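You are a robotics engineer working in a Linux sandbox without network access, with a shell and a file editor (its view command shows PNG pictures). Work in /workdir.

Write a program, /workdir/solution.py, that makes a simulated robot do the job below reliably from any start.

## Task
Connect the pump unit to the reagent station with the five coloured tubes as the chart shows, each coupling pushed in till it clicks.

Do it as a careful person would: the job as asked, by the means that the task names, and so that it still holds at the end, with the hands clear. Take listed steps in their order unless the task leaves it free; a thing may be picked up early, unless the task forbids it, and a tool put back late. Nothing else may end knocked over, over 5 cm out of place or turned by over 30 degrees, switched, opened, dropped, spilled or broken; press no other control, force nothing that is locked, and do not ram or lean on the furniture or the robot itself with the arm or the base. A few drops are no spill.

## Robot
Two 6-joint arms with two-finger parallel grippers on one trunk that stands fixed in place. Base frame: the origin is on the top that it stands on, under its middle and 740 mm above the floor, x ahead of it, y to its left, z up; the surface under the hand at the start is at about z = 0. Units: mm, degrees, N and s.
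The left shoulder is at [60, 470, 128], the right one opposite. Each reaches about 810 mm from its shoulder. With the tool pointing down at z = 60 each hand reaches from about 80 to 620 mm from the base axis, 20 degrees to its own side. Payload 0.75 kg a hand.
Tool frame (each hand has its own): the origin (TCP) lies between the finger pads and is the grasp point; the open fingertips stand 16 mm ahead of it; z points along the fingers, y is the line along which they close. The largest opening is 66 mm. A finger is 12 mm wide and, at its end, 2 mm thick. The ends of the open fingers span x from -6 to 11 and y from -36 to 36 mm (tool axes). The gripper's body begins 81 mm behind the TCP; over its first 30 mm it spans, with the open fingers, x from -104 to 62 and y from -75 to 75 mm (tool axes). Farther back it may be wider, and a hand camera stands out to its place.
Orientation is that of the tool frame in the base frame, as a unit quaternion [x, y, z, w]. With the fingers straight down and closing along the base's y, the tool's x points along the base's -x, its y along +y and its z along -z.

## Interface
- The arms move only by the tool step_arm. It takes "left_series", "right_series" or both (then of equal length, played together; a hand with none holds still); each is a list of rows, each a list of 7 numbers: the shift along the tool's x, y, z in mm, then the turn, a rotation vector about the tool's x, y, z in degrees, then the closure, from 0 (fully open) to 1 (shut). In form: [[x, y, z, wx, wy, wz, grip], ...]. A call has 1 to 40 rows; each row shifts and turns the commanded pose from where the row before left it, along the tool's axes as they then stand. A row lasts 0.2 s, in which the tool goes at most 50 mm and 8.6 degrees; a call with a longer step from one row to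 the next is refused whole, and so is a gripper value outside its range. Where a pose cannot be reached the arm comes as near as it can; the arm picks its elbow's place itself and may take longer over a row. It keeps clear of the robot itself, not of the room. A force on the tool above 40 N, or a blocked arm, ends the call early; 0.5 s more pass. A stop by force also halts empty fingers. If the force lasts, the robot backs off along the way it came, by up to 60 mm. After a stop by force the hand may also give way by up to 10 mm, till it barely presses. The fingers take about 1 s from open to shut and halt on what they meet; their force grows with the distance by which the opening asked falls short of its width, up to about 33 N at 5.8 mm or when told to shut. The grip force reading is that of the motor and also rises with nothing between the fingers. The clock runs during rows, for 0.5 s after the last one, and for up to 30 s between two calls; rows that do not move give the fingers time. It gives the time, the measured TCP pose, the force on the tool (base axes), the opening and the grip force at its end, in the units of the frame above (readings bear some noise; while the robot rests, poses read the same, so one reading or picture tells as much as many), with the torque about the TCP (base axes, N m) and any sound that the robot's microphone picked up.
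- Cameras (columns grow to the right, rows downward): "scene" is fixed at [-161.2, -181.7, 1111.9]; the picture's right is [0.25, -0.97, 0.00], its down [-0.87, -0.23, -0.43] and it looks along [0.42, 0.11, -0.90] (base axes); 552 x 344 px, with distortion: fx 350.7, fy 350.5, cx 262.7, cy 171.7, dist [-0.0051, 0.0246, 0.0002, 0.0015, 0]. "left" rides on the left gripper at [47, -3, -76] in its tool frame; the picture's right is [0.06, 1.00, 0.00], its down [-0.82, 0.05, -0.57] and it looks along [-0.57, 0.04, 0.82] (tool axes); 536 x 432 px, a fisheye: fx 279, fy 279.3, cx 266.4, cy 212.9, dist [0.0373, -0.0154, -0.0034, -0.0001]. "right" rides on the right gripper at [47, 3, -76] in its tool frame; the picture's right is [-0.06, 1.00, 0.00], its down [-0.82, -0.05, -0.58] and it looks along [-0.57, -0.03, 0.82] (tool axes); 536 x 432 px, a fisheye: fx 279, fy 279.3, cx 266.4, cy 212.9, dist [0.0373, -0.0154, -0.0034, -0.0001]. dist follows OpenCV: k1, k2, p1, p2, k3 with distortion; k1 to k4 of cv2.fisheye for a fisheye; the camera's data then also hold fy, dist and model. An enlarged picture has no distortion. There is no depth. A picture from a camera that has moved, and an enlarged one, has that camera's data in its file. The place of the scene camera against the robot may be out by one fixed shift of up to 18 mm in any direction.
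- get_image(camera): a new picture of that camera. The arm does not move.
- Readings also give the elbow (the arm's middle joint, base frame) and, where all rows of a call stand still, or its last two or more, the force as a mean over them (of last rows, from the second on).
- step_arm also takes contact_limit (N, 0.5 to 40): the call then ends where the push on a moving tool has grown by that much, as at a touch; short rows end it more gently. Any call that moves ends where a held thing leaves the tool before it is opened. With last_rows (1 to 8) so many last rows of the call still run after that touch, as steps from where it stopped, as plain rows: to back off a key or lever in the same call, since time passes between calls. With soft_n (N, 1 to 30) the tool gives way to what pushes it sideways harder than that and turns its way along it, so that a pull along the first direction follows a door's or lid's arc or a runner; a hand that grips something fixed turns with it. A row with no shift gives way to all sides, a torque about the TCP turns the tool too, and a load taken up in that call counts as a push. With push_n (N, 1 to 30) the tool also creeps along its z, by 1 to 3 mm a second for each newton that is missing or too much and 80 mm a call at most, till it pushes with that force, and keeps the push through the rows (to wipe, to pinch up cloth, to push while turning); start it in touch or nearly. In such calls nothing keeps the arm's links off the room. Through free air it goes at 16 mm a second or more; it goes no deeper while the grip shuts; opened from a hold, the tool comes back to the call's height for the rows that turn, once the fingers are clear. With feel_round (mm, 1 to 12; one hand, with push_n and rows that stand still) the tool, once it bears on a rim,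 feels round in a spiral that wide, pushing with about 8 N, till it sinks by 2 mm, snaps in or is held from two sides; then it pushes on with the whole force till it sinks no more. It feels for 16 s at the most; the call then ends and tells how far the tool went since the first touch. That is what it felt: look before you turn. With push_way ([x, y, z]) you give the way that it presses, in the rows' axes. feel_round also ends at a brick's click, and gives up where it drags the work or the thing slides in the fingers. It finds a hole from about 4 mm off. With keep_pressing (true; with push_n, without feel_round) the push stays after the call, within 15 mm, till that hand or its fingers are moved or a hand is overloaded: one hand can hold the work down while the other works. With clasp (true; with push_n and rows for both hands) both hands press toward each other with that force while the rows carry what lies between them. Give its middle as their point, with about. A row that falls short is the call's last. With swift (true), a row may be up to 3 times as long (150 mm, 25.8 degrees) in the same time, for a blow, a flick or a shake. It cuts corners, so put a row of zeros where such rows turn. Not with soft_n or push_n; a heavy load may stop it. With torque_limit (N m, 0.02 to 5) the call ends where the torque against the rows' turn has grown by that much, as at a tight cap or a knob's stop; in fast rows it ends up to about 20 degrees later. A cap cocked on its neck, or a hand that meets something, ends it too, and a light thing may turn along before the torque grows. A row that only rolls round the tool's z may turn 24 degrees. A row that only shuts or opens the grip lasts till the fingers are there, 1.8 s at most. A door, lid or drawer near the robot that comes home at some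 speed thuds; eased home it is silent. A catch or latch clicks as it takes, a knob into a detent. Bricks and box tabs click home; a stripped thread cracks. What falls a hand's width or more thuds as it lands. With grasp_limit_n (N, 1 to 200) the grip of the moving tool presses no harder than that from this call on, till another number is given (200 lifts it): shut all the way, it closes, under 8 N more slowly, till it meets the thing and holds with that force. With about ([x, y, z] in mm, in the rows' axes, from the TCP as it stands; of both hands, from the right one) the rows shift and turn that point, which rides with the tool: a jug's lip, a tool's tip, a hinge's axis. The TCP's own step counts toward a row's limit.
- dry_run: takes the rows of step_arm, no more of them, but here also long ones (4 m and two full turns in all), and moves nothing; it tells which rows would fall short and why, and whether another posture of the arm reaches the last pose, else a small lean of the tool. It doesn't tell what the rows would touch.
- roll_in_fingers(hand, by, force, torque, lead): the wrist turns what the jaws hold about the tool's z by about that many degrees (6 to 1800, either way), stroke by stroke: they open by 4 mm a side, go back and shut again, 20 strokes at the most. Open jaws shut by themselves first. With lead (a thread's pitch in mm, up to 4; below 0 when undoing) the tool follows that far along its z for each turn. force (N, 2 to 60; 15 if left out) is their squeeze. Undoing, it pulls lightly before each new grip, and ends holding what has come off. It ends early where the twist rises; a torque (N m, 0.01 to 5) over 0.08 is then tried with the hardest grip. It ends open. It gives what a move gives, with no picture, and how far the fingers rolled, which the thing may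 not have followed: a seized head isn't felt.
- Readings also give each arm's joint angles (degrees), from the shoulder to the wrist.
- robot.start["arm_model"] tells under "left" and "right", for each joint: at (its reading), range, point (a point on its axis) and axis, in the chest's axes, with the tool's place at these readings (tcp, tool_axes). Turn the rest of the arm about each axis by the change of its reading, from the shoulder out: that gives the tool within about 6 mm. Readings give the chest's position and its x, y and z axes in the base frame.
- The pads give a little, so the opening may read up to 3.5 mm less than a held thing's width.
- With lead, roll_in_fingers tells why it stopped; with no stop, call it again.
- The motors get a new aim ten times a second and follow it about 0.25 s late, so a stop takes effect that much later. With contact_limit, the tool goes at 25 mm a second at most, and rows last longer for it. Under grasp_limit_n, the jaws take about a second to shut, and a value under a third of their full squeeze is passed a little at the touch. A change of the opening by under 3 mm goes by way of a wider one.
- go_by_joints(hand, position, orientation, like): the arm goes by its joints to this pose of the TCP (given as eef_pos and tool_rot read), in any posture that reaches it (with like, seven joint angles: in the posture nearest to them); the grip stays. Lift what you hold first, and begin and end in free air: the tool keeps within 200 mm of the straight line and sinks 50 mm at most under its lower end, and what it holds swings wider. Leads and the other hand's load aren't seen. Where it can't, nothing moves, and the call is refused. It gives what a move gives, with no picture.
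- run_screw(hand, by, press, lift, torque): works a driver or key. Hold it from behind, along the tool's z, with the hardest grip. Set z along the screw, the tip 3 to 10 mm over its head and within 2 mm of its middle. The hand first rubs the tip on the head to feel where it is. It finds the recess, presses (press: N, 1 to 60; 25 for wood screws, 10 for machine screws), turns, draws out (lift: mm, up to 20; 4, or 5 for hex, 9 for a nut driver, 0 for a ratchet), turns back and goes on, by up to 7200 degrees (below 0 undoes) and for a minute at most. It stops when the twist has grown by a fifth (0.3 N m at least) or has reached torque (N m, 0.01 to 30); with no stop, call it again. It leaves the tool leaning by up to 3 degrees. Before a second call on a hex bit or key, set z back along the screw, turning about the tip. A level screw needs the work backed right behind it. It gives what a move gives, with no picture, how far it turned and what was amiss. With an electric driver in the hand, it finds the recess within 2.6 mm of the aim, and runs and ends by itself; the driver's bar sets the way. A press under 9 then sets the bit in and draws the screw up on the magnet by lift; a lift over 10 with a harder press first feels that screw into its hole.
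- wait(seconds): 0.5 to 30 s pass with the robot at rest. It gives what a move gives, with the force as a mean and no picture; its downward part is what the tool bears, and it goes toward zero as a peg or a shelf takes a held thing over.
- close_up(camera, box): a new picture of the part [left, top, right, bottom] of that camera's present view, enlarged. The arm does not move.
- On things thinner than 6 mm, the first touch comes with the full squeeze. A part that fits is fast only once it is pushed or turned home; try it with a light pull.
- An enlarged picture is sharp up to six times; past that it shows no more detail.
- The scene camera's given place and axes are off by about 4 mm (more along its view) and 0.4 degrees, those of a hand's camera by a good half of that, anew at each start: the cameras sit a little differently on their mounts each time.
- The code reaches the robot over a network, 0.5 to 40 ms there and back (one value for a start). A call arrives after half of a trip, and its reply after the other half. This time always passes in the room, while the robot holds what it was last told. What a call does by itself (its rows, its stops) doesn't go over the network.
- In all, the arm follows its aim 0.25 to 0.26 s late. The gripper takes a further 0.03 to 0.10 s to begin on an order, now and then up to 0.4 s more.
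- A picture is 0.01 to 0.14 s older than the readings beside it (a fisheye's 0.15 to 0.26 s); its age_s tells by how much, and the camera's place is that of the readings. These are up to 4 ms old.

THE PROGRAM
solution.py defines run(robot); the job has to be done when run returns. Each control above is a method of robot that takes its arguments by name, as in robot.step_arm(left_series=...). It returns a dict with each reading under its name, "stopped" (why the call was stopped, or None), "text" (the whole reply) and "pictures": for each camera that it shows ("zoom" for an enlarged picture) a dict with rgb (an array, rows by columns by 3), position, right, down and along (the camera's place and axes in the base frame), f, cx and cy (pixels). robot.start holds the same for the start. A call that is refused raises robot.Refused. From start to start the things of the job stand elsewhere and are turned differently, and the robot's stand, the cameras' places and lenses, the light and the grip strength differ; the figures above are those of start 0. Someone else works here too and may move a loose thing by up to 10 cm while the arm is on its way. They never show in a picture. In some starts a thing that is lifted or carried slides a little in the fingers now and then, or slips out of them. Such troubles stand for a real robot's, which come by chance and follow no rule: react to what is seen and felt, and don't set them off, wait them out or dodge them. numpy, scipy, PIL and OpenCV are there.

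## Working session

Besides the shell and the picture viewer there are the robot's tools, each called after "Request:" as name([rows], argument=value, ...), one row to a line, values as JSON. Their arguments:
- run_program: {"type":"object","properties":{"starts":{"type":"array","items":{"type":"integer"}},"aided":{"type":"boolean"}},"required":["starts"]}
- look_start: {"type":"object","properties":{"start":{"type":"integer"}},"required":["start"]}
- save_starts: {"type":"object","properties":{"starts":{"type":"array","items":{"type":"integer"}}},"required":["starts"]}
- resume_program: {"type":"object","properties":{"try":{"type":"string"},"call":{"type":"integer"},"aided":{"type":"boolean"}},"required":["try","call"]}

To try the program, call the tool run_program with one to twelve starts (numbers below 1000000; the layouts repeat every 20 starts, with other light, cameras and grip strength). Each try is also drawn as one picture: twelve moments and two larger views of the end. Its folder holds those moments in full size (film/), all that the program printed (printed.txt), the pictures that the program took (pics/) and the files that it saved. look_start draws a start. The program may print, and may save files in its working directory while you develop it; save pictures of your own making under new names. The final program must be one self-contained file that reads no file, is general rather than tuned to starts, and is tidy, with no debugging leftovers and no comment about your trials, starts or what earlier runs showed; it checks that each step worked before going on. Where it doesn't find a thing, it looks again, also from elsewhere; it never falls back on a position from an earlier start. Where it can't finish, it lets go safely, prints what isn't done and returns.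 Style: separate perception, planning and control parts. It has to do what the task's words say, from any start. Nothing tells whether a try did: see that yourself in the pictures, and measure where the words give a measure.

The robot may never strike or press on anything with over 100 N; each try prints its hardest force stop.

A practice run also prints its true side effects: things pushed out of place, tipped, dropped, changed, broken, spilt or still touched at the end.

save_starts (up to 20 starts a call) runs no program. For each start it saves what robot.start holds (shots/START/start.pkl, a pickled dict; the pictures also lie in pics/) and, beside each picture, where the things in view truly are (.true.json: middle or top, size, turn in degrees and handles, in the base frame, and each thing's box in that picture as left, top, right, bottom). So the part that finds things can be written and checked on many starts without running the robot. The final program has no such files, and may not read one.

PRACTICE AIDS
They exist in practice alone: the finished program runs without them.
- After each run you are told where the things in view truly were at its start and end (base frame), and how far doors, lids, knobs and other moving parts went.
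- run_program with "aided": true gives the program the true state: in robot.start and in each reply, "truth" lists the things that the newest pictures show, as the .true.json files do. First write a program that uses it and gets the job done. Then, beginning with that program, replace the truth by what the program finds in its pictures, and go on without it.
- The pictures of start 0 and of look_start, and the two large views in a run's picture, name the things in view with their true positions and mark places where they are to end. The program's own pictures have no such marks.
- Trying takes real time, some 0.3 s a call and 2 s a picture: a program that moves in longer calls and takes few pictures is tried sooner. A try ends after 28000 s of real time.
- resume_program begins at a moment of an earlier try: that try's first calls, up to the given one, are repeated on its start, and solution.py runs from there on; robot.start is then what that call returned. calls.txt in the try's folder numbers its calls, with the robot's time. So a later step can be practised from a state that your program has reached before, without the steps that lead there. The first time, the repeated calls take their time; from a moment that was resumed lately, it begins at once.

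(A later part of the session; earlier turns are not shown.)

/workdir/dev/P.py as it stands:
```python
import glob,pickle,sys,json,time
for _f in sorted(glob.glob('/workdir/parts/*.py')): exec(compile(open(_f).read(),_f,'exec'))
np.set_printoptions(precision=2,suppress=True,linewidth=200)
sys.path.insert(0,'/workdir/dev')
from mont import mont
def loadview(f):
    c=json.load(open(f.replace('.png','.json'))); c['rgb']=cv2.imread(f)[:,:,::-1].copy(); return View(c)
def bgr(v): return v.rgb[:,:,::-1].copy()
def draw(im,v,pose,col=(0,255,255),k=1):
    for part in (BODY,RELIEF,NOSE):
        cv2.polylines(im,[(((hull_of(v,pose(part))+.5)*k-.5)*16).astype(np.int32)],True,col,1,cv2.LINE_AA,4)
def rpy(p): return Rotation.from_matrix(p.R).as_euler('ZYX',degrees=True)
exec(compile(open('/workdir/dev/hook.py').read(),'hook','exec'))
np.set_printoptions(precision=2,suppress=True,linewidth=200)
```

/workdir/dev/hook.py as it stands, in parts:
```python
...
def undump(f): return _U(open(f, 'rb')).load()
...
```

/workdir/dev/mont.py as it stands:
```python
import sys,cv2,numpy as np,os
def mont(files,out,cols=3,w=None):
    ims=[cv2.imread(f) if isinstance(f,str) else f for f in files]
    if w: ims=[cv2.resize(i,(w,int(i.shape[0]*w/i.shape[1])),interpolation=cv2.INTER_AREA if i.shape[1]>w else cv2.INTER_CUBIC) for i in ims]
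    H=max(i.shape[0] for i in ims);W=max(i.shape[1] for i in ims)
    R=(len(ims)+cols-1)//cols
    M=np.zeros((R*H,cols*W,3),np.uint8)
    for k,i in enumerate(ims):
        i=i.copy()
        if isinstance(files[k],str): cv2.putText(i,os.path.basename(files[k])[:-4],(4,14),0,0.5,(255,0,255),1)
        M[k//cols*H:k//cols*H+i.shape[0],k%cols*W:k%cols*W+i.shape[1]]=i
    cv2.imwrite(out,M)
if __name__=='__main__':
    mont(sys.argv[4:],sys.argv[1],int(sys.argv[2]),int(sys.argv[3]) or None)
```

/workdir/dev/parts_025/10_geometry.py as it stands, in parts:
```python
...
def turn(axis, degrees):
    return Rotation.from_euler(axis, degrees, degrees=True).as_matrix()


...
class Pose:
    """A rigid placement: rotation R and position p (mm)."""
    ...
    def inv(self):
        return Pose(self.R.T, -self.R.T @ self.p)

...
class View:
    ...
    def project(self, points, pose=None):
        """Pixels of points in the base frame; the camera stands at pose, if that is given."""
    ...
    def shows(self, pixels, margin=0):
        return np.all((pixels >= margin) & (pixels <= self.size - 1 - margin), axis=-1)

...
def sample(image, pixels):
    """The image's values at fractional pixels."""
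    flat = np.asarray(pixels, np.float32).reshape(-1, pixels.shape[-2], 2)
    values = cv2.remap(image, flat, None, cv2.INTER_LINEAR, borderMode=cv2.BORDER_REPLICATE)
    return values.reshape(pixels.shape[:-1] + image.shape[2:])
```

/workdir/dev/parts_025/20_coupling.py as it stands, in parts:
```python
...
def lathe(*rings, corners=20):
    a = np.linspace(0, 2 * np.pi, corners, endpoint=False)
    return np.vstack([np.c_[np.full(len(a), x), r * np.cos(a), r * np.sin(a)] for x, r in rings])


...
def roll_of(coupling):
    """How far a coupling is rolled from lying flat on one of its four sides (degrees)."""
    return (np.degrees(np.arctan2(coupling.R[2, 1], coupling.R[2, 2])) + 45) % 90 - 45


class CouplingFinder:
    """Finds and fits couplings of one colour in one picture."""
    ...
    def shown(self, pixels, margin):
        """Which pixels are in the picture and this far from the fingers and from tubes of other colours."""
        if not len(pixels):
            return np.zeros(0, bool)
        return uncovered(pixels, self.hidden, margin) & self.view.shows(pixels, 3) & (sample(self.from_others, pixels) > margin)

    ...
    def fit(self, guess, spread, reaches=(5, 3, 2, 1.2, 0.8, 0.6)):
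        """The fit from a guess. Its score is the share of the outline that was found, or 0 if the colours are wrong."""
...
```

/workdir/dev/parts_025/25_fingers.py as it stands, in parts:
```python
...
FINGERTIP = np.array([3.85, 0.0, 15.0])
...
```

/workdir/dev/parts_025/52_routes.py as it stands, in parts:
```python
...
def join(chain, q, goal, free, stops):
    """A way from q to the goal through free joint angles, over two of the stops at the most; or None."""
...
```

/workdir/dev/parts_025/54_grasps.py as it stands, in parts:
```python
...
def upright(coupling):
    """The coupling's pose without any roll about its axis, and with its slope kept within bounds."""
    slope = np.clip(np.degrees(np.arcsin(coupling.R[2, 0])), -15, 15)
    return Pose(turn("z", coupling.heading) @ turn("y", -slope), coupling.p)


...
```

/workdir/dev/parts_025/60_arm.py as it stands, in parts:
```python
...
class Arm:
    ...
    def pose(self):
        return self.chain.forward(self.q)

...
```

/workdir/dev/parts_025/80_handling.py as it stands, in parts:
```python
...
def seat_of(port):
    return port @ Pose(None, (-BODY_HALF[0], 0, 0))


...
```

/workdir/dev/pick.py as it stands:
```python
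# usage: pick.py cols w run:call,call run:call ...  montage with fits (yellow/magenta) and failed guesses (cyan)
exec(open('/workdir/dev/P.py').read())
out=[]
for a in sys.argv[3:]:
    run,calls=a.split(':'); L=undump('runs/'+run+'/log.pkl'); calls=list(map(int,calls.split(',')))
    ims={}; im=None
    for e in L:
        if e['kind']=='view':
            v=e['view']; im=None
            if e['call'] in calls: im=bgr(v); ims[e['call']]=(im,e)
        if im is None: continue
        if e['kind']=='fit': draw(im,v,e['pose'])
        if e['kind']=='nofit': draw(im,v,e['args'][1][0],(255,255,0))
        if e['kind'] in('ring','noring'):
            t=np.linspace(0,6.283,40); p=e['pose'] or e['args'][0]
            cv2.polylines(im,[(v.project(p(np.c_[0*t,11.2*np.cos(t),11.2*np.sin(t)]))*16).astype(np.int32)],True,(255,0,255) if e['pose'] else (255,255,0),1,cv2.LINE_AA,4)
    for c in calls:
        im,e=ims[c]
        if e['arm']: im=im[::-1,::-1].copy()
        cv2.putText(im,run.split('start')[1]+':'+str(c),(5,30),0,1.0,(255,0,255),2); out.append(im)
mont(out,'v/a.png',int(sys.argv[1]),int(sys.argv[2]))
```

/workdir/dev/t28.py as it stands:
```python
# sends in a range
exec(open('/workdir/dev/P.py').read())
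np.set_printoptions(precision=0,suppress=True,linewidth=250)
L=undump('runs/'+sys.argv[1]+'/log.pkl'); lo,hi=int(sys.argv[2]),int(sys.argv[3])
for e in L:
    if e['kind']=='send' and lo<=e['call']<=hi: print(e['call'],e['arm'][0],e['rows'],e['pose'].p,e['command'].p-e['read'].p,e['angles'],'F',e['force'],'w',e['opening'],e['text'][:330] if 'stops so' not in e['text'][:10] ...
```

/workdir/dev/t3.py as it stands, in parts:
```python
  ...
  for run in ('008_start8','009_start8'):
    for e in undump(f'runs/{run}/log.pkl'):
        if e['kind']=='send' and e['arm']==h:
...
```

View /workdir/v/a.png

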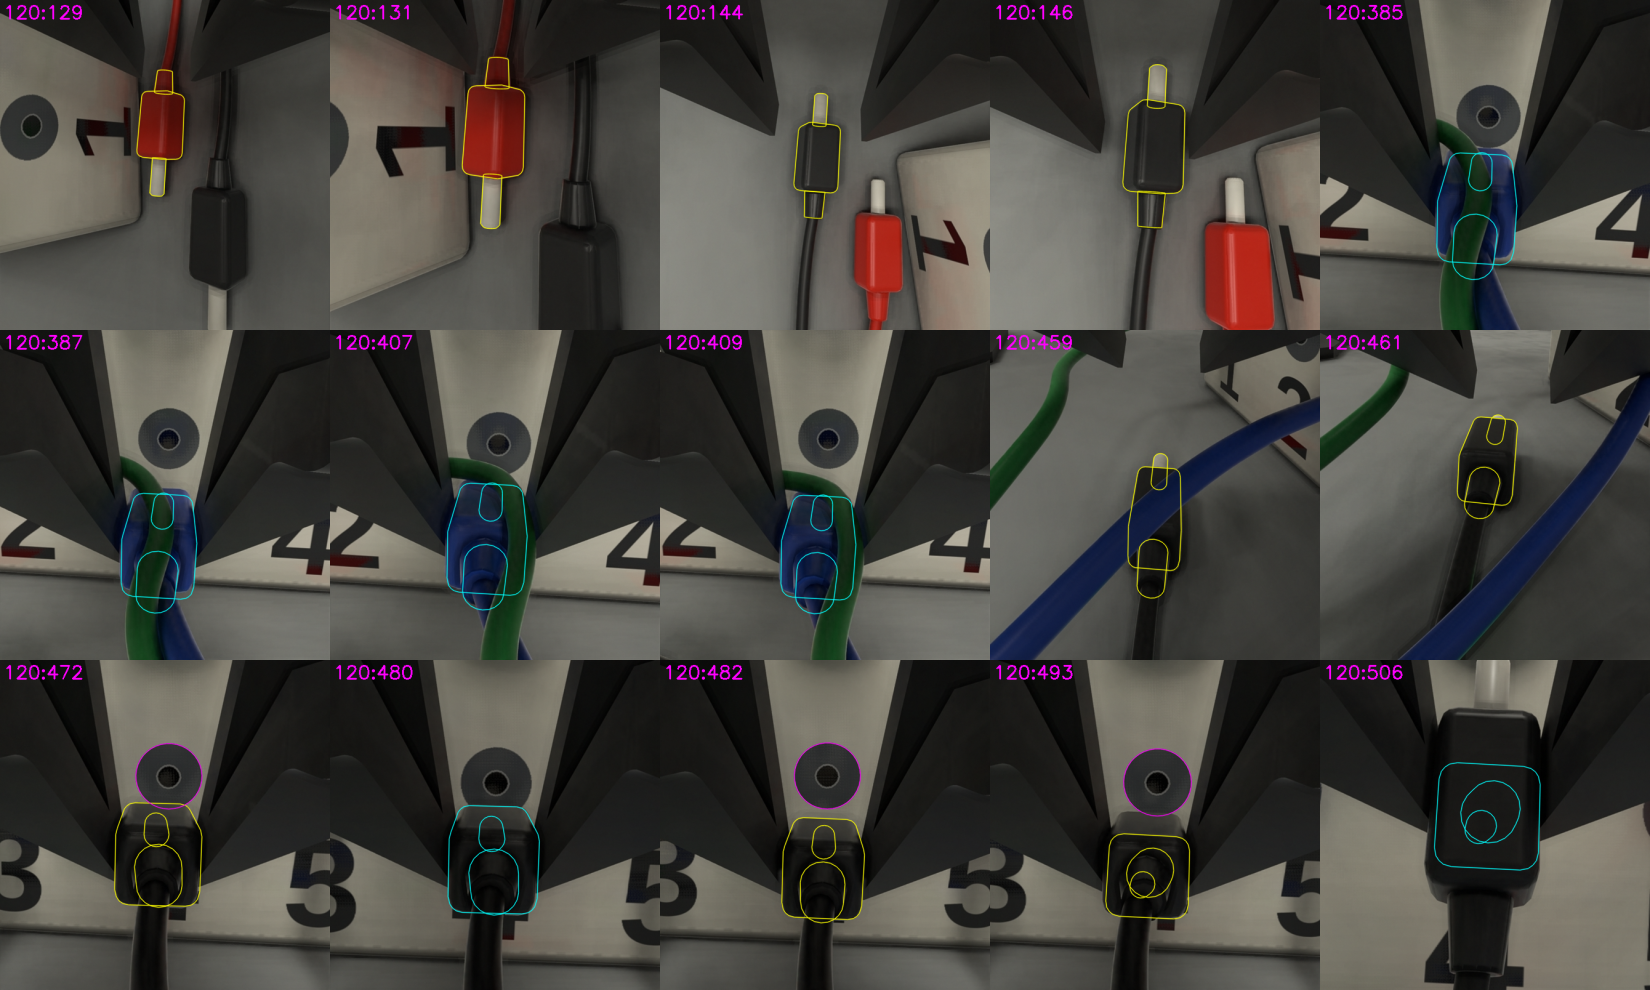

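```bash
cd /workdir && for s in 131 124 127; do python3 dev/story.py runs/025_start$s | grep -v -E "w1[45]\.[0-9] \| \*[0-9.]+ ok$" | cut -c1-330; done
```

```text
#39 r red [329 -287 -85] -> [326 -284 8 / -87 -1 1] (15, 20, 0, 24, -1) shift w15.2
#54 r red [269 -324 -67] -> [269 -329 8 / -69 -1 0] (38, 0, 0, 34, -1) D w15.0
#103 l red [318 283 74] -> [316 280 10 / 74 -1 -4] (15, -30, 1, 24, -1) shift w15.3
#152 r blue [327 -368 -81] -> [324 -364 8 / -82 -0 1] (30, 20, 0, 24, -1) D w15.2
#170 r blue [248 -52 -0] -> [250 -55 12 / 13 -0 25] (38, 0, 0, 34, -1) D w20.2
#185 r blue [275 -32 -7] -> [275 -32 13 / 1 -0 22] (38, 0, 0, 34, -1) D w19.9
#332 r blue [215 -131 1] -> [213 -127 11 / 0 2 19] (38, 20, 0, 24, -1) D w15.1 |  miss0.4 |  miss2.2 |  miss-0.7 |  !382 stopped in row 2 (right hand): the arm was blocked; the commanded pose is now th miss10.8 |  !395 stopped in row 2 (right hand): the arm was blocked; the commanded pose is now th miss10.4 |  !409 stopped in ro

#39 r red [329 -368 -87] -> [328 -363 8 / -88 -1 -0] (15, 20, 0, 24, -1) shift w15.0
#84 l red [320 254 87] -> [317 251 7 / 87 1 -3] (15, -30, 1, 24, -1) shift w15.0
#352 l yellow [51 177 103] -> [53 175 12 / 103 1 -1] (38, 0, 1, 34, -1) shift w14.9
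#364 l yellow [155 178 3] -> [156 180 11 / 48 1 0] (38, 0, 0, 34, -1) D w15.1 | *13.8 ok !494 heard: pop | *14.1 ok

#39 r red [346 -269 -79] -> [345 -268 7 / -79 -1 1] (15, 20, 0, 15, -21) shift
#56 l black [343 228 88] -> [342 226 9 / 92 -6 18] (0, -38, 1, 15, -21) shift w7.2
#105 r black [329 -391 -87] -> [327 -390 5 / -87 -2 -0] (30, 20, 0, 24, -1) D !110 stopped in row 5 (right hand): the force on the tool changed by as much as was a
#121 r red [347 -266 -67] -> [345 -265 9 / -66 -1 2] (15, 20, 1, 15, -21) shift w7.4
#167 l red [309 249 84] -> [306 247 8 / 84 -1 -2] (-15, -20, 0, 24, -1) shift w15.1
#244 r black [346 -370 -67] -> [346 -370 4 / -66 -2 -0] (15, 20, 0, 20, -21) shift !256 stopped in row 3 (right hand): the held thing left the tool; the commanded pose 
#267 r black [351 -370 -61] -> [352 -368 4 / -61 -4 -8] (30, 20, 1, 15, -21) shift w8.0
#444 r yellow [47 -267 -99] -> [48 -265 8 / -99 1 -0] (38, -20, 0, 24, -1) D w15.0 |  miss-0.4 | *13.6 ok
```

```bash
cd /workdir && cat > dev/t33.py <<'EOF'
# first-push success by colour and grasp pitch
exec(open('/workdir/dev/P.py').read())
import collections; C=collections.defaultdict(list)
for run in sorted(sum((glob.glob(f'runs/{b}_*') for b in sys.argv[1:]),[])):
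    for e in undump(run+'/log.pkl'):
        k=e['kind']
        if k=='pick': col=e['colour']; cur=None
        if k=='chosen' and e['direct']: cur=[]; C[(col=='black',e['grasp'][0])].append(cur)
        if k=='pushed' and cur is not None: cur.append(bool(e['ok']))
for k,v in sorted(C.items()): print(k,len(v),collections.Counter(''.join('Y' if x else 'n' for x in c) for c in v))
EOF
python3 dev/t33.py 023 025
```

```text
(False, 30) 21 Counter({'Y': 16, '': 5})
(False, 38) 158 Counter({'Y': 135, '': 11, 'nY': 7, 'nnY': 2, 'YY': 2, 'nnnnnn': 1})
(False, 46) 3 Counter({'Y': 3})
(True, 30) 3 Counter({'Y': 2, '': 1})
(True, 38) 39 Counter({'Y': 36, 'nY': 2, '': 1})
(True, 46) 1 Counter({'nnn': 1})
```

```bash
cd /workdir && cat > dev/x8.py <<'EOF'
exec(open('/workdir/dev/P.py').read())
np.set_printoptions(precision=1,suppress=True,linewidth=200)
out=[]
for run,lo,hi in [('025_start124',395,495),('025_start137',430,440)]:
    L=undump(f'runs/{run}/log.pkl'); port=[x[2] for e in L if e['kind']=='job' for x in e['ends'] if x[:2]==('black','right')][0]; n=0
    for e in L:
        if e['kind']=='view' and lo<=e['call']<=hi and e['arm']!='left':
            v=e['view']; px=v.project(seat_of(port).p[None])[0]
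            if np.linalg.norm(px-v.size/2)>0.2*v.size[0] or n>=10: continue
            n+=1; F=CouplingFinder(v,'black'); im=bgr(v); r=[]
            for gap,roll in itertools.product((0,7),(0,45)):
                g=seat_of(port)@Pose(turn('x',roll),(-gap,0,0)); f=F.fit(g,(4,3,3,10,1.5+gap/2,1.5+gap/2)); r.append((f.support[0].round(2),int(f.found[0]),(f.pose.p-g.p)))
                if gap==roll==0: draw(im,v,f.pose)
            print(run[-3:],e['call'],e['arm'],r[0],r[2]); cv2.putText(im,str(e['call']),(5,30),0,1,(255,0,255),2); out.append(im)
mont(out,'v/a.png',5,330)
EOF
python3 dev/x8.py | sed 's/np.float64//g; s/array//g'
```

```text
124 395 None ((0.64), 67, ([-7.4,  4.7, 13.9])) ((0.23), 22, ([-0.3, -0.4,  3.9]))
124 399 None ((0.65), 68, ([-7.3,  4.6, 13.9])) ((0.36), 34, ([ 4.5, -2.2,  0.4]))
124 401 right ((0.6), 53, ([ 2.3,  1.6, -0.6])) ((0.71), 59, ([ 8.6,  1.7, -5.1]))
124 403 right ((0.64), 56, ([ 2.7,  1.6, -0.2])) ((0.75), 61, ([ 8.8,  1.6, -4.3]))
124 405 right ((0.45), 39, ([ 4.5, -2.2, -5.5])) ((0.38), 33, ([11.4, -1.9, -5.3]))
124 424 None ((0.75), 57, ([-3.7,  2.2,  9.5])) ((0.83), 64, ([4.2, 1.8, 8.6]))
124 427 None ((0.65), 68, ([-7.3,  4.5, 13.8])) ((0.28), 27, ([ 1.7, -1.5,  0.6]))
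124 429 right ((0.67), 59, ([ 2.1,  1.1, -0.4])) ((0.65), 55, ([ 8.4,  1.2, -5.4]))
124 434 right ((0.63), 53, ([0.6, 0.9, 0.3])) ((0.73), 59, ([ 9.2,  1.2, -3.3]))
124 441 None ((0.75), 57, ([-3.7,  2.2,  9.6])) ((0.84), 65, ([4.7, 1.5, 8.1]))
```

View /workdir/v/a.png

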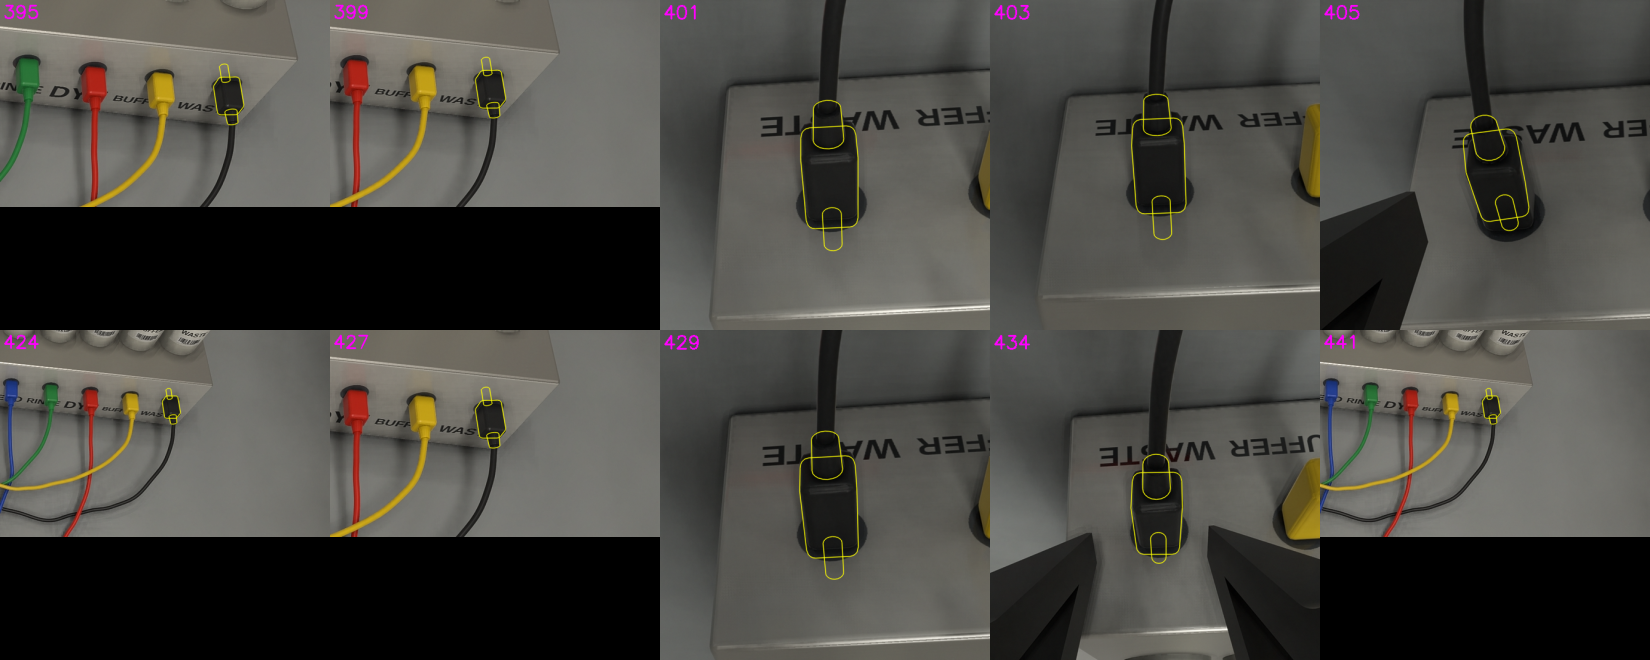

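```bash
cd /workdir && cat > dev/t34.py <<'EOF'
# presence test on overhead views: empty ports (early tiles) against full ones (inspection)
exec(open('/workdir/dev/P.py').read())
REAR=np.vstack([lathe(*((x,r) for x in (-12,-8,-4) for r in (2.5,5.5)),corners=8), lathe(*((x,1.5) for x in (-17,-20,-23)),corners=4)])
def share(view,colour,port):
    F=CouplingFinder(view,colour); best=0
    for dy,dz in itertools.product((-3,0,3),repeat=2):
        px=view.project(seat_of(port)(REAR+(0,dy,dz))); shown=F.shown(px,0)
        best=max(best,(sample(F.tint,px)[shown,0]>0.45).sum()/max(shown.sum(),len(REAR)/2))
    return best
import collections; R=collections.defaultdict(list)
for run in sorted(glob.glob('runs/025_*')+glob.glob('runs/023_*')):
    L=undump(run+'/log.pkl'); ends=[x for e in L if e['kind']=='job' for x in e['ends']]; done=set(); job=False; n=0
    last=max(i for i,e in enumerate(L) if e['kind']=='pushed'); 
    for i,e in enumerate(L):
        if e['kind']=='job': job=True
        if e['kind']=='pick': cur=(e['colour'],e['arm'])
        if e['kind']=='pushed' and e['ok']: done.add(cur); n=0
        if e['kind']=='view' and job and (e['arm'] is None and (len(done) in (1,6)) or i>last):
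            v=e['view']
            for c,a,port,_ in ends:
                px=v.project(seat_of(port).p[None])
                if v.shows(px,60)[0] and (e['arm'] is None or np.linalg.norm(px-v.size/2)<60):
                    R[(e['arm'] is None,c=='black',(c,a) in done)].append((round(share(v,c,port),2),run[-3:],e['call'],c[:3],a[0]))
            v.__dict__.pop('paint',0)
for k,r in sorted(R.items()):
    r.sort(reverse=not k[2]); print('overhead,black,full',k,len(r),[(float(x[0]),)+x[1:] for x in r[:5]],'median',r[len(r)//2][0])
EOF
python3 dev/t34.py
```

```text
overhead,black,full (False, False, True) 30 [(1.0, '112', 350, 'yel', 'l'), (1.0, '112', 358, 'red', 'l'), (1.0, '112', 369, 'yel', 'l'), (1.0, '112', 377, 'red', 'l'), (1.0, '112', 388, 'yel', 'l')] median 1.0
overhead,black,full (False, True, False) 7 [(1.0, '120', 517, 'bla', 'l'), (0.68, '120', 531, 'bla', 'l'), (0.67, '120', 529, 'bla', 'l'), (0.63, '120', 533, 'bla', 'l'), (0.38, '120', 535, 'bla', 'l')] median 0.63
overhead,black,full (False, True, True) 7 [(0.98, '122', 382, 'bla', 'r'), (0.98, '126', 445, 'bla', 'r'), (1.0, '124', 521, 'bla', 'r'), (1.0, '126', 443, 'bla', 'r'), (1.0, '128', 469, 'bla', 'r')] median 1.0
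overhead,black,full (True, False, False) 411 [(1.0, '113', 489, 'blu', 'r'), (1.0, '113', 486, 'blu', 'r'), (1.0, '113', 463, 'blu', 'r'), (1.0, '113', 440, 'blu', 'r'), (1.0, '113', 417, 'blu', 'r')] median 0
overhead,black,full (True, False, True) 657 [(0.95, '113', 394, 'red', 'r'), (0.95, '113', 417, 'red', 'r'), (0.95, '113', 440, 'red', 'r'), (0.95, '113', 463, 'red', 'r'), (0.95, '113', 486, 'red', 'r')] median 1.0
overhead,black,full (True, True, False) 98 [(0.95, '120', 83, 'bla', 'r'), (0.78, '112', 442, 'bla', 'l'), (0.78, '112', 423, 'bla', 'l'), (0.78, '112', 404, 'bla', 'l'), (0.78, '112', 385, 'bla', 'l')] median 0.48
overhead,black,full (True, True, True) 153 [(0.97, '113', 393, 'bla', 'r'), (0.97, '113', 416, 'bla', 'r'), (0.97, '113', 439, 'bla', 'r'), (0.97, '113', 462, 'bla', 'r'), (0.97, '113', 485, 'bla', 'r')] median 1.0
```

```bash
cd /workdir && python3 dev/story.py runs/025_start131 332-460 v | cut -c1-260; grep -E "close_up|get_image" runs/025_start131/calls.txt | awk '$1>150 && $1<470{printf $1" "}'
```

```text
#332 r blue [215 -131 1] -> [213 -127 11 / 0 2 19] (38, 20, 0, 24, -1) D w15.1 | 
     held [ 4.4 -0.  15.2] [-179.3  -37.4 -179. ] [-0.1  0.1 -0.4] [ 0.4 -0.  -0.3] miss0.4 | 
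     held [ 4.4 -0.  15.2] [-179.4  -37.4 -179.2] [ 1.1  0.1 -1. ] [ 2.1 -0.2 -0.8] [ 2.2 -0.1 -0.7] miss2.2 | 
     held [ 6.9 -0.2 14.9] [-179.5  -38.7  179.6] [-0.7  1.  -1. ] [-0.7  1.  -1.1] miss-0.7 | 
     held [ 6.9 -0.  14.8] [-179.6  -38.8  179.7] [ 0.8  0.7 -0.7] [ 3.5 -0.4 -1.4] [ 7.5 -0.4 -1.3] [ 9.2 -0.6 -1.2] [10.1 -0.6 -1. ] [10.8  0.2 -0.5] !382 stopped in row 2 (right hand): the arm was blocked; the commanded pose is now th miss10.8 | 
     held [ 7.3 -0.2 14.4] [-179.   -41.3  179.3] [ 0.1  0.8 -1.1] [ 1.7 -0.5 -0.3] [ 7.2 -1.3  0.2] [ 9.1 -1.3  0.2] [10.  -1.5  0.2] [10.4 -0.6  0.7] !395 stopped in row 2 (right hand): the arm was blocked; the commanded pose is now th miss10.4 | 
     held [ 7.6 -0.1 14.2] [-178.7  -42.9  178.8] [ 1.6  0.4 -0.4] [ 3.6  0.9 -0.2] [ 7.6  0.6 -0. ] [9.3 0.2 0.5] [9.7 0.1 0.6] [10.6  1.1  1. ] !409 stopped in row 2 (right hand): the arm was blocked; the commanded pose is now th miss10.6
#417 r blue [255 -52 1] -> [244 -54 13 / 30 8 16] (38, 0, 0, 34, -1) D w14.8 | 
     held [ 4.8 -0.1 15.5] [ 178.2  -41.6 -179.7] [ 1.   0.3 -0.4] [ 4.  -0.1  0. ] [ 7.7 -0.6  0.1] [13.2 -0.5  0.3]*13.2 [13.3  0.3 -0.2] [12.9 -0.7  0.3] [13.1 -0.   0.1] ok
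#451 l green [139 185 67] -> [141 184 10 / 67 -0 -0] (38, 0, 0, 34, -1) D w15.3
151 152 154 156 164 172 174 176 187 189 204 205 206 207 208 209 211 213 220 234 235 236 237 238 239 241 243 250 265 266 267 268 269 270 272 274 281 295 296 297 298 299 300 302 304 311 326 327 328 329 330 331 332 334 336 342 352 362 370 386 399 419 421 423 432 446 447 448 449 450 451 453 455 461 
```

```bash
cd /workdir && python3 dev/pick.py 5 330 025_start131:154,164,172,176,189,334,342,352,362,370,386,399,421,423,432 2>&1 | tail -1; python3 dev/t28.py 025_start131 376 383 | cut -c1-130
```

```text
376 r 2 [320. -51.  80.] [5. 1. 5.] [ 73.  25.  94. -46.  56.  96.] F [-2.  1.  2.] w 15.0 
377 r 3 [324. -50.  80.] [ 9.  5. 11.] [ 72.  25.  93. -47.  56.  96.] F [-4. -6.  0.] w 15.0 
378 r 2 [326. -51.  80.] [19. -1. 16.] [ 72.  25.  93. -46.  56.  95.] F [-7. -5. -4.] w 15.0 
379 r 2 [330. -52.  80.] [31. -9. 19.] [ 71.  25.  93. -47.  55.  95.] F [-11.  -5.  -4.] w 15.0 
380 r 2 [332. -52.  80.] [ 46. -16.  21.] [ 71.  25.  93. -47.  55.  94.] F [-18.  -8.  -2.] w 15.0 
381 r 2 [333. -52.  80.] [ 59. -24.  24.] [ 71.  25.  93. -47.  55.  94.] F [-24.  -4.  -1.] w 15.0 
382 r 2 [333. -51.  80.] [0. 0. 0.] [ 71.  25.  93. -47.  55.  94.] F [-0.  1. -0.] w 15.0 
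```

View /workdir/v/a.png

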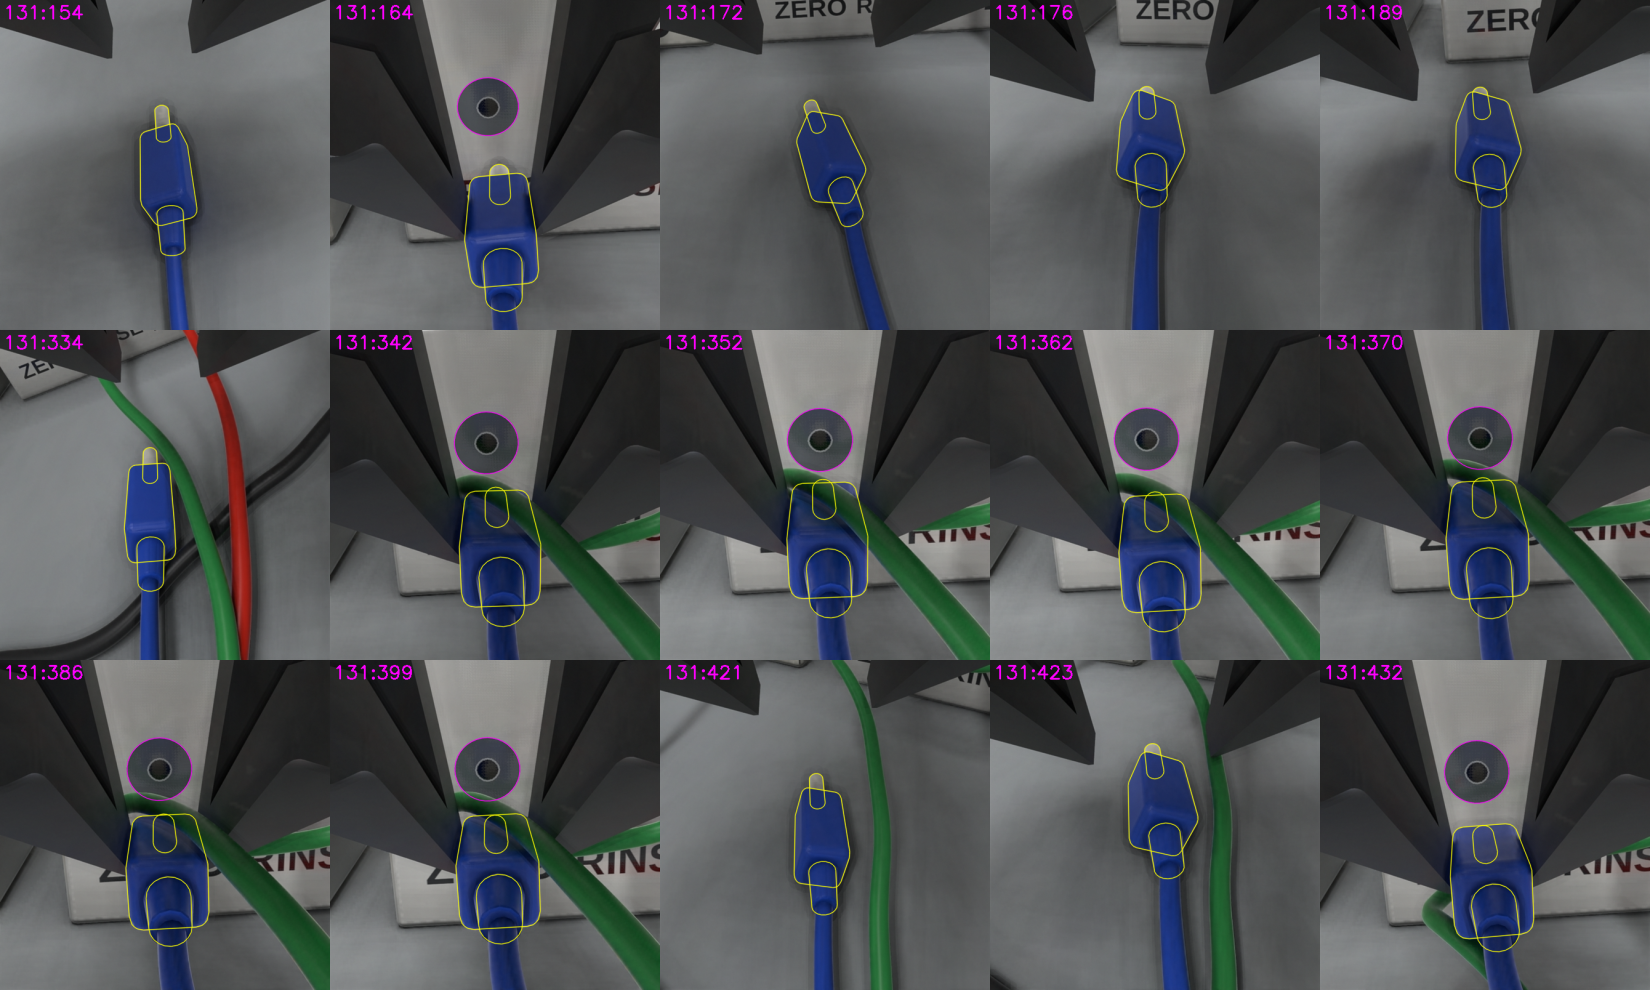

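```bash
cd /workdir && cat > dev/t35.py <<'EOF'
# askew against width; grasps that missed
exec(open('/workdir/dev/P.py').read())
np.set_printoptions(precision=1,suppress=True,linewidth=200)
R=[]
for run in sorted(sum((glob.glob(f'runs/{b}_*') for b in sys.argv[1:]),[])):
    cur=None
    for e in undump(run+'/log.pkl'):
        k=e['kind']; call=e.get('call',0) or call if k in('send','view','pick') else globals().get('call',0)
        if k=='pick': cur=None; col=e['colour']
        if k=='chosen': cur=dict(run=run[5:].replace('_start',':'),call=call,g=e['grasp'],pose=e['pose'],w=None,col=col); R.append(cur)
        if k=='fit' and cur and 'seen' not in cur: cur['seen']=e['pose']
        if k=='send' and cur and cur['w'] is None and e['closure']==1: cur['w']=e['opening']; cur['at']=(upright(cur.get('seen',cur['pose'])).inv()@e['pose'])(FINGERTIP)
B=[r for r in R if r['g'][4]==-1 and r['w']]
for r in B: r['askew']=abs((roll_of(r.get('seen',r['pose']))-r['g'][1]+45)%90-45)
for lo,hi in ((0,5),(5,10),(10,15),(15,20),(20,25),(25,30),(30,46)):
    w=np.array([r['w'] for r in B if lo<=r['askew']<hi]); print(lo,hi,len(w),'wide',(w>17).sum(),'missed',(w<12).sum())
for o in (34,24):
    a=np.array([r['at'] for r in B if r['g'][3]==o and r['g'][1]==0]); print(o,len(a),'tip in coupling frame',np.percentile(a,[0,5,50,95,100],axis=0).T)
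for r in R:
    if r['w'] is not None and (r['w']<(12 if r['g'][4]==-1 else 3) or r['w']>17): print(r['run'],r['call'],r['col'],r['g'],r['w'],'roll %.0f'%roll_of(r.get('seen',r['pose'])),r['at'])
print(len(R))
EOF
python3 dev/t35.py 018 023 025
```

```text
0 5 252 wide 2 missed 0
5 10 35 wide 0 missed 0
10 15 37 wide 0 missed 0
15 20 21 wide 5 missed 0
20 25 31 wide 14 missed 0
25 30 13 wide 12 missed 1
30 46 1 wide 0 missed 0
34 261 tip in coupling frame [[-10.   -1.9  -0.7   0.4   1.5]
 [ -5.2  -1.    0.    1.3   6.3]
 [ -2.5  -2.   -0.8   1.5  12.9]]
24 4 tip in coupling frame [[-1.6 -1.5 -1.1 -0.4 -0.3]
 [-0.2 -0.1  0.4  1.   1. ]
 [-1.3 -1.3 -0.8 -0.   0.1]]
018:11 41 red (15, 20, 0, 24, -1) 17.5 roll 0 [-2.  -0.7  3.5]
018:11 86 red (15, -30, 1, 24, -1) 18.8 roll -4 [-1.8 -1.8  2.6]
018:11 359 yellow (38, -20, 0, 24, -1) 17.5 roll 0 [-2.1 -0.3  1.2]
018:17 41 red (30, 20, 0, 24, -1) 17.5 roll -0 [-0.5  0.4  1.7]
018:19 83 red (15, -30, 1, 24, -1) 18.6 roll -3 [-1.4 -0.9  3. ]
018:19 125 blue (30, 20, 0, 24, -1) 17.1 roll -0 [-1.   0.9  1.8]
018:5 82 black (0, -38, 1, 24, -1) 0.0 roll -10 [-1.5  0.4  9.7]
018:5 368 green (38, 20, 0, 24, -1) 17.6 roll -1 [ 0.6 -0.2  2.1]
018:7 41 red (15, 20, 0, 15, -21) 0.2 roll -1 [-24.4   0.3   2.3]
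018:7 148 red (15, -30, 1, 24, -1) 18.2 roll -4 [-0.4  0.1  2.5]
018:7 401 yellow (38, -20, 0, 24, -1) 17.9 roll -0 [-0.7  0.7  1.8]
018:9 330 blue (38, 0, 0, 34, -1) 17.2 roll 0 [-0.8 -0.  -1.5]
023:112 41 red (15, -30, 1, 24, -1) 18.3 roll -3 [-1.1 -0.3  2.7]
023:113 41 blue (0, -20, 0, 34, -1) 17.8 roll -1 [ 0.6 -0.9  0.2]
023:113 86 blue (30, 20, 0, 24, -1) 17.3 roll -0 [-2.6  2.2  4.1]
023:114 41 red (-15, -30, 1, 24, -1) 18.6 roll -2 [-2.9 -0.5  3. ]
023:114 216 yellow (15, -30, 0, 24, -1) 18.6 roll -0 [-0.1 -0.8  2.1]
023:115 241 blue (38, 0, 0, 34, -1) 17.2 roll -0 [-1.4  0.  -1.5]
023:116 89 red (15, -30, 1, 24, -1) 17.2 roll -4 [-1.9 -1.5  4.2]
023:119 82 red (0, -20, 0, 34, -1) 17.8 roll -0 [-0.1  0.8  0.5]
023:119 145 blue (30, 20, 0, 24, -1) 17.7 roll -0 [-0.2  0.   1.8]
025:122 47 red (15, -30, 1, 24, -1) 18.4 roll -3 [-2.2  0.8  3.2]
025:124 41 red (15, 20, 0, 24, -1) 18.1 roll -0 [-0.9  0.   0.2]
025:124 86 red (15, -30, 1, 24, -1) 19.1 roll -3 [-0.5 -0.3  2.7]
025:125 84 black (0, -38, 1, 24, -1) 0.1 roll -11 [-2.  -0.8  9.7]
025:125 382 green (38, 20, 0, 24, -1) 17.5 roll -1 [0.9 0.7 2. ]
025:127 41 red (15, 20, 0, 15, -21) 0.1 roll -1 [-19.8  -0.5  -1.6]
025:127 248 black (15, 20, 0, 20, -21) 20.4 roll 1 [-21.    4.8   5.5]
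025:128 41 red (15, -38, 1, 15, -21) 0.0 roll -7 [-22.5   0.1   1.6]
025:128 104 red (30, 20, 0, 24, -1) 17.8 roll -0 [-0.6 -0.1  1.3]
025:128 371 yellow (38, -20, 0, 24, -1) 17.9 roll 0 [ 0.6 -0.8  1.6]
025:131 107 red (15, -30, 1, 24, -1) 18.6 roll -4 [-1.5 -1.3  2.5]
025:131 154 blue (30, 20, 0, 24, -1) 17.2 roll 0 [-3.1  0.2  4.4]
025:131 174 blue (38, 0, 0, 34, -1) 20.2 roll 25 [-1.2 -0.7 -1.2]
025:131 187 blue (38, 0, 0, 34, -1) 19.9 roll 21 [-0.8 -0.9 -1.6]
025:131 515 yellow (38, -20, 0, 24, -1) 17.9 roll 0 [-1.2 -0.1  1.6]
025:132 86 red (15, -30, 1, 24, -1) 18.3 roll -3 [-0.5 -0.6  3.9]
025:132 131 red (30, 20, 0, 24, -1) 17.7 roll -0 [-0.3 -0.2  1.8]
025:133 85 blue (30, 20, 0, 24, -1) 17.1 roll -0 [-1.3  1.   3.5]
425
```

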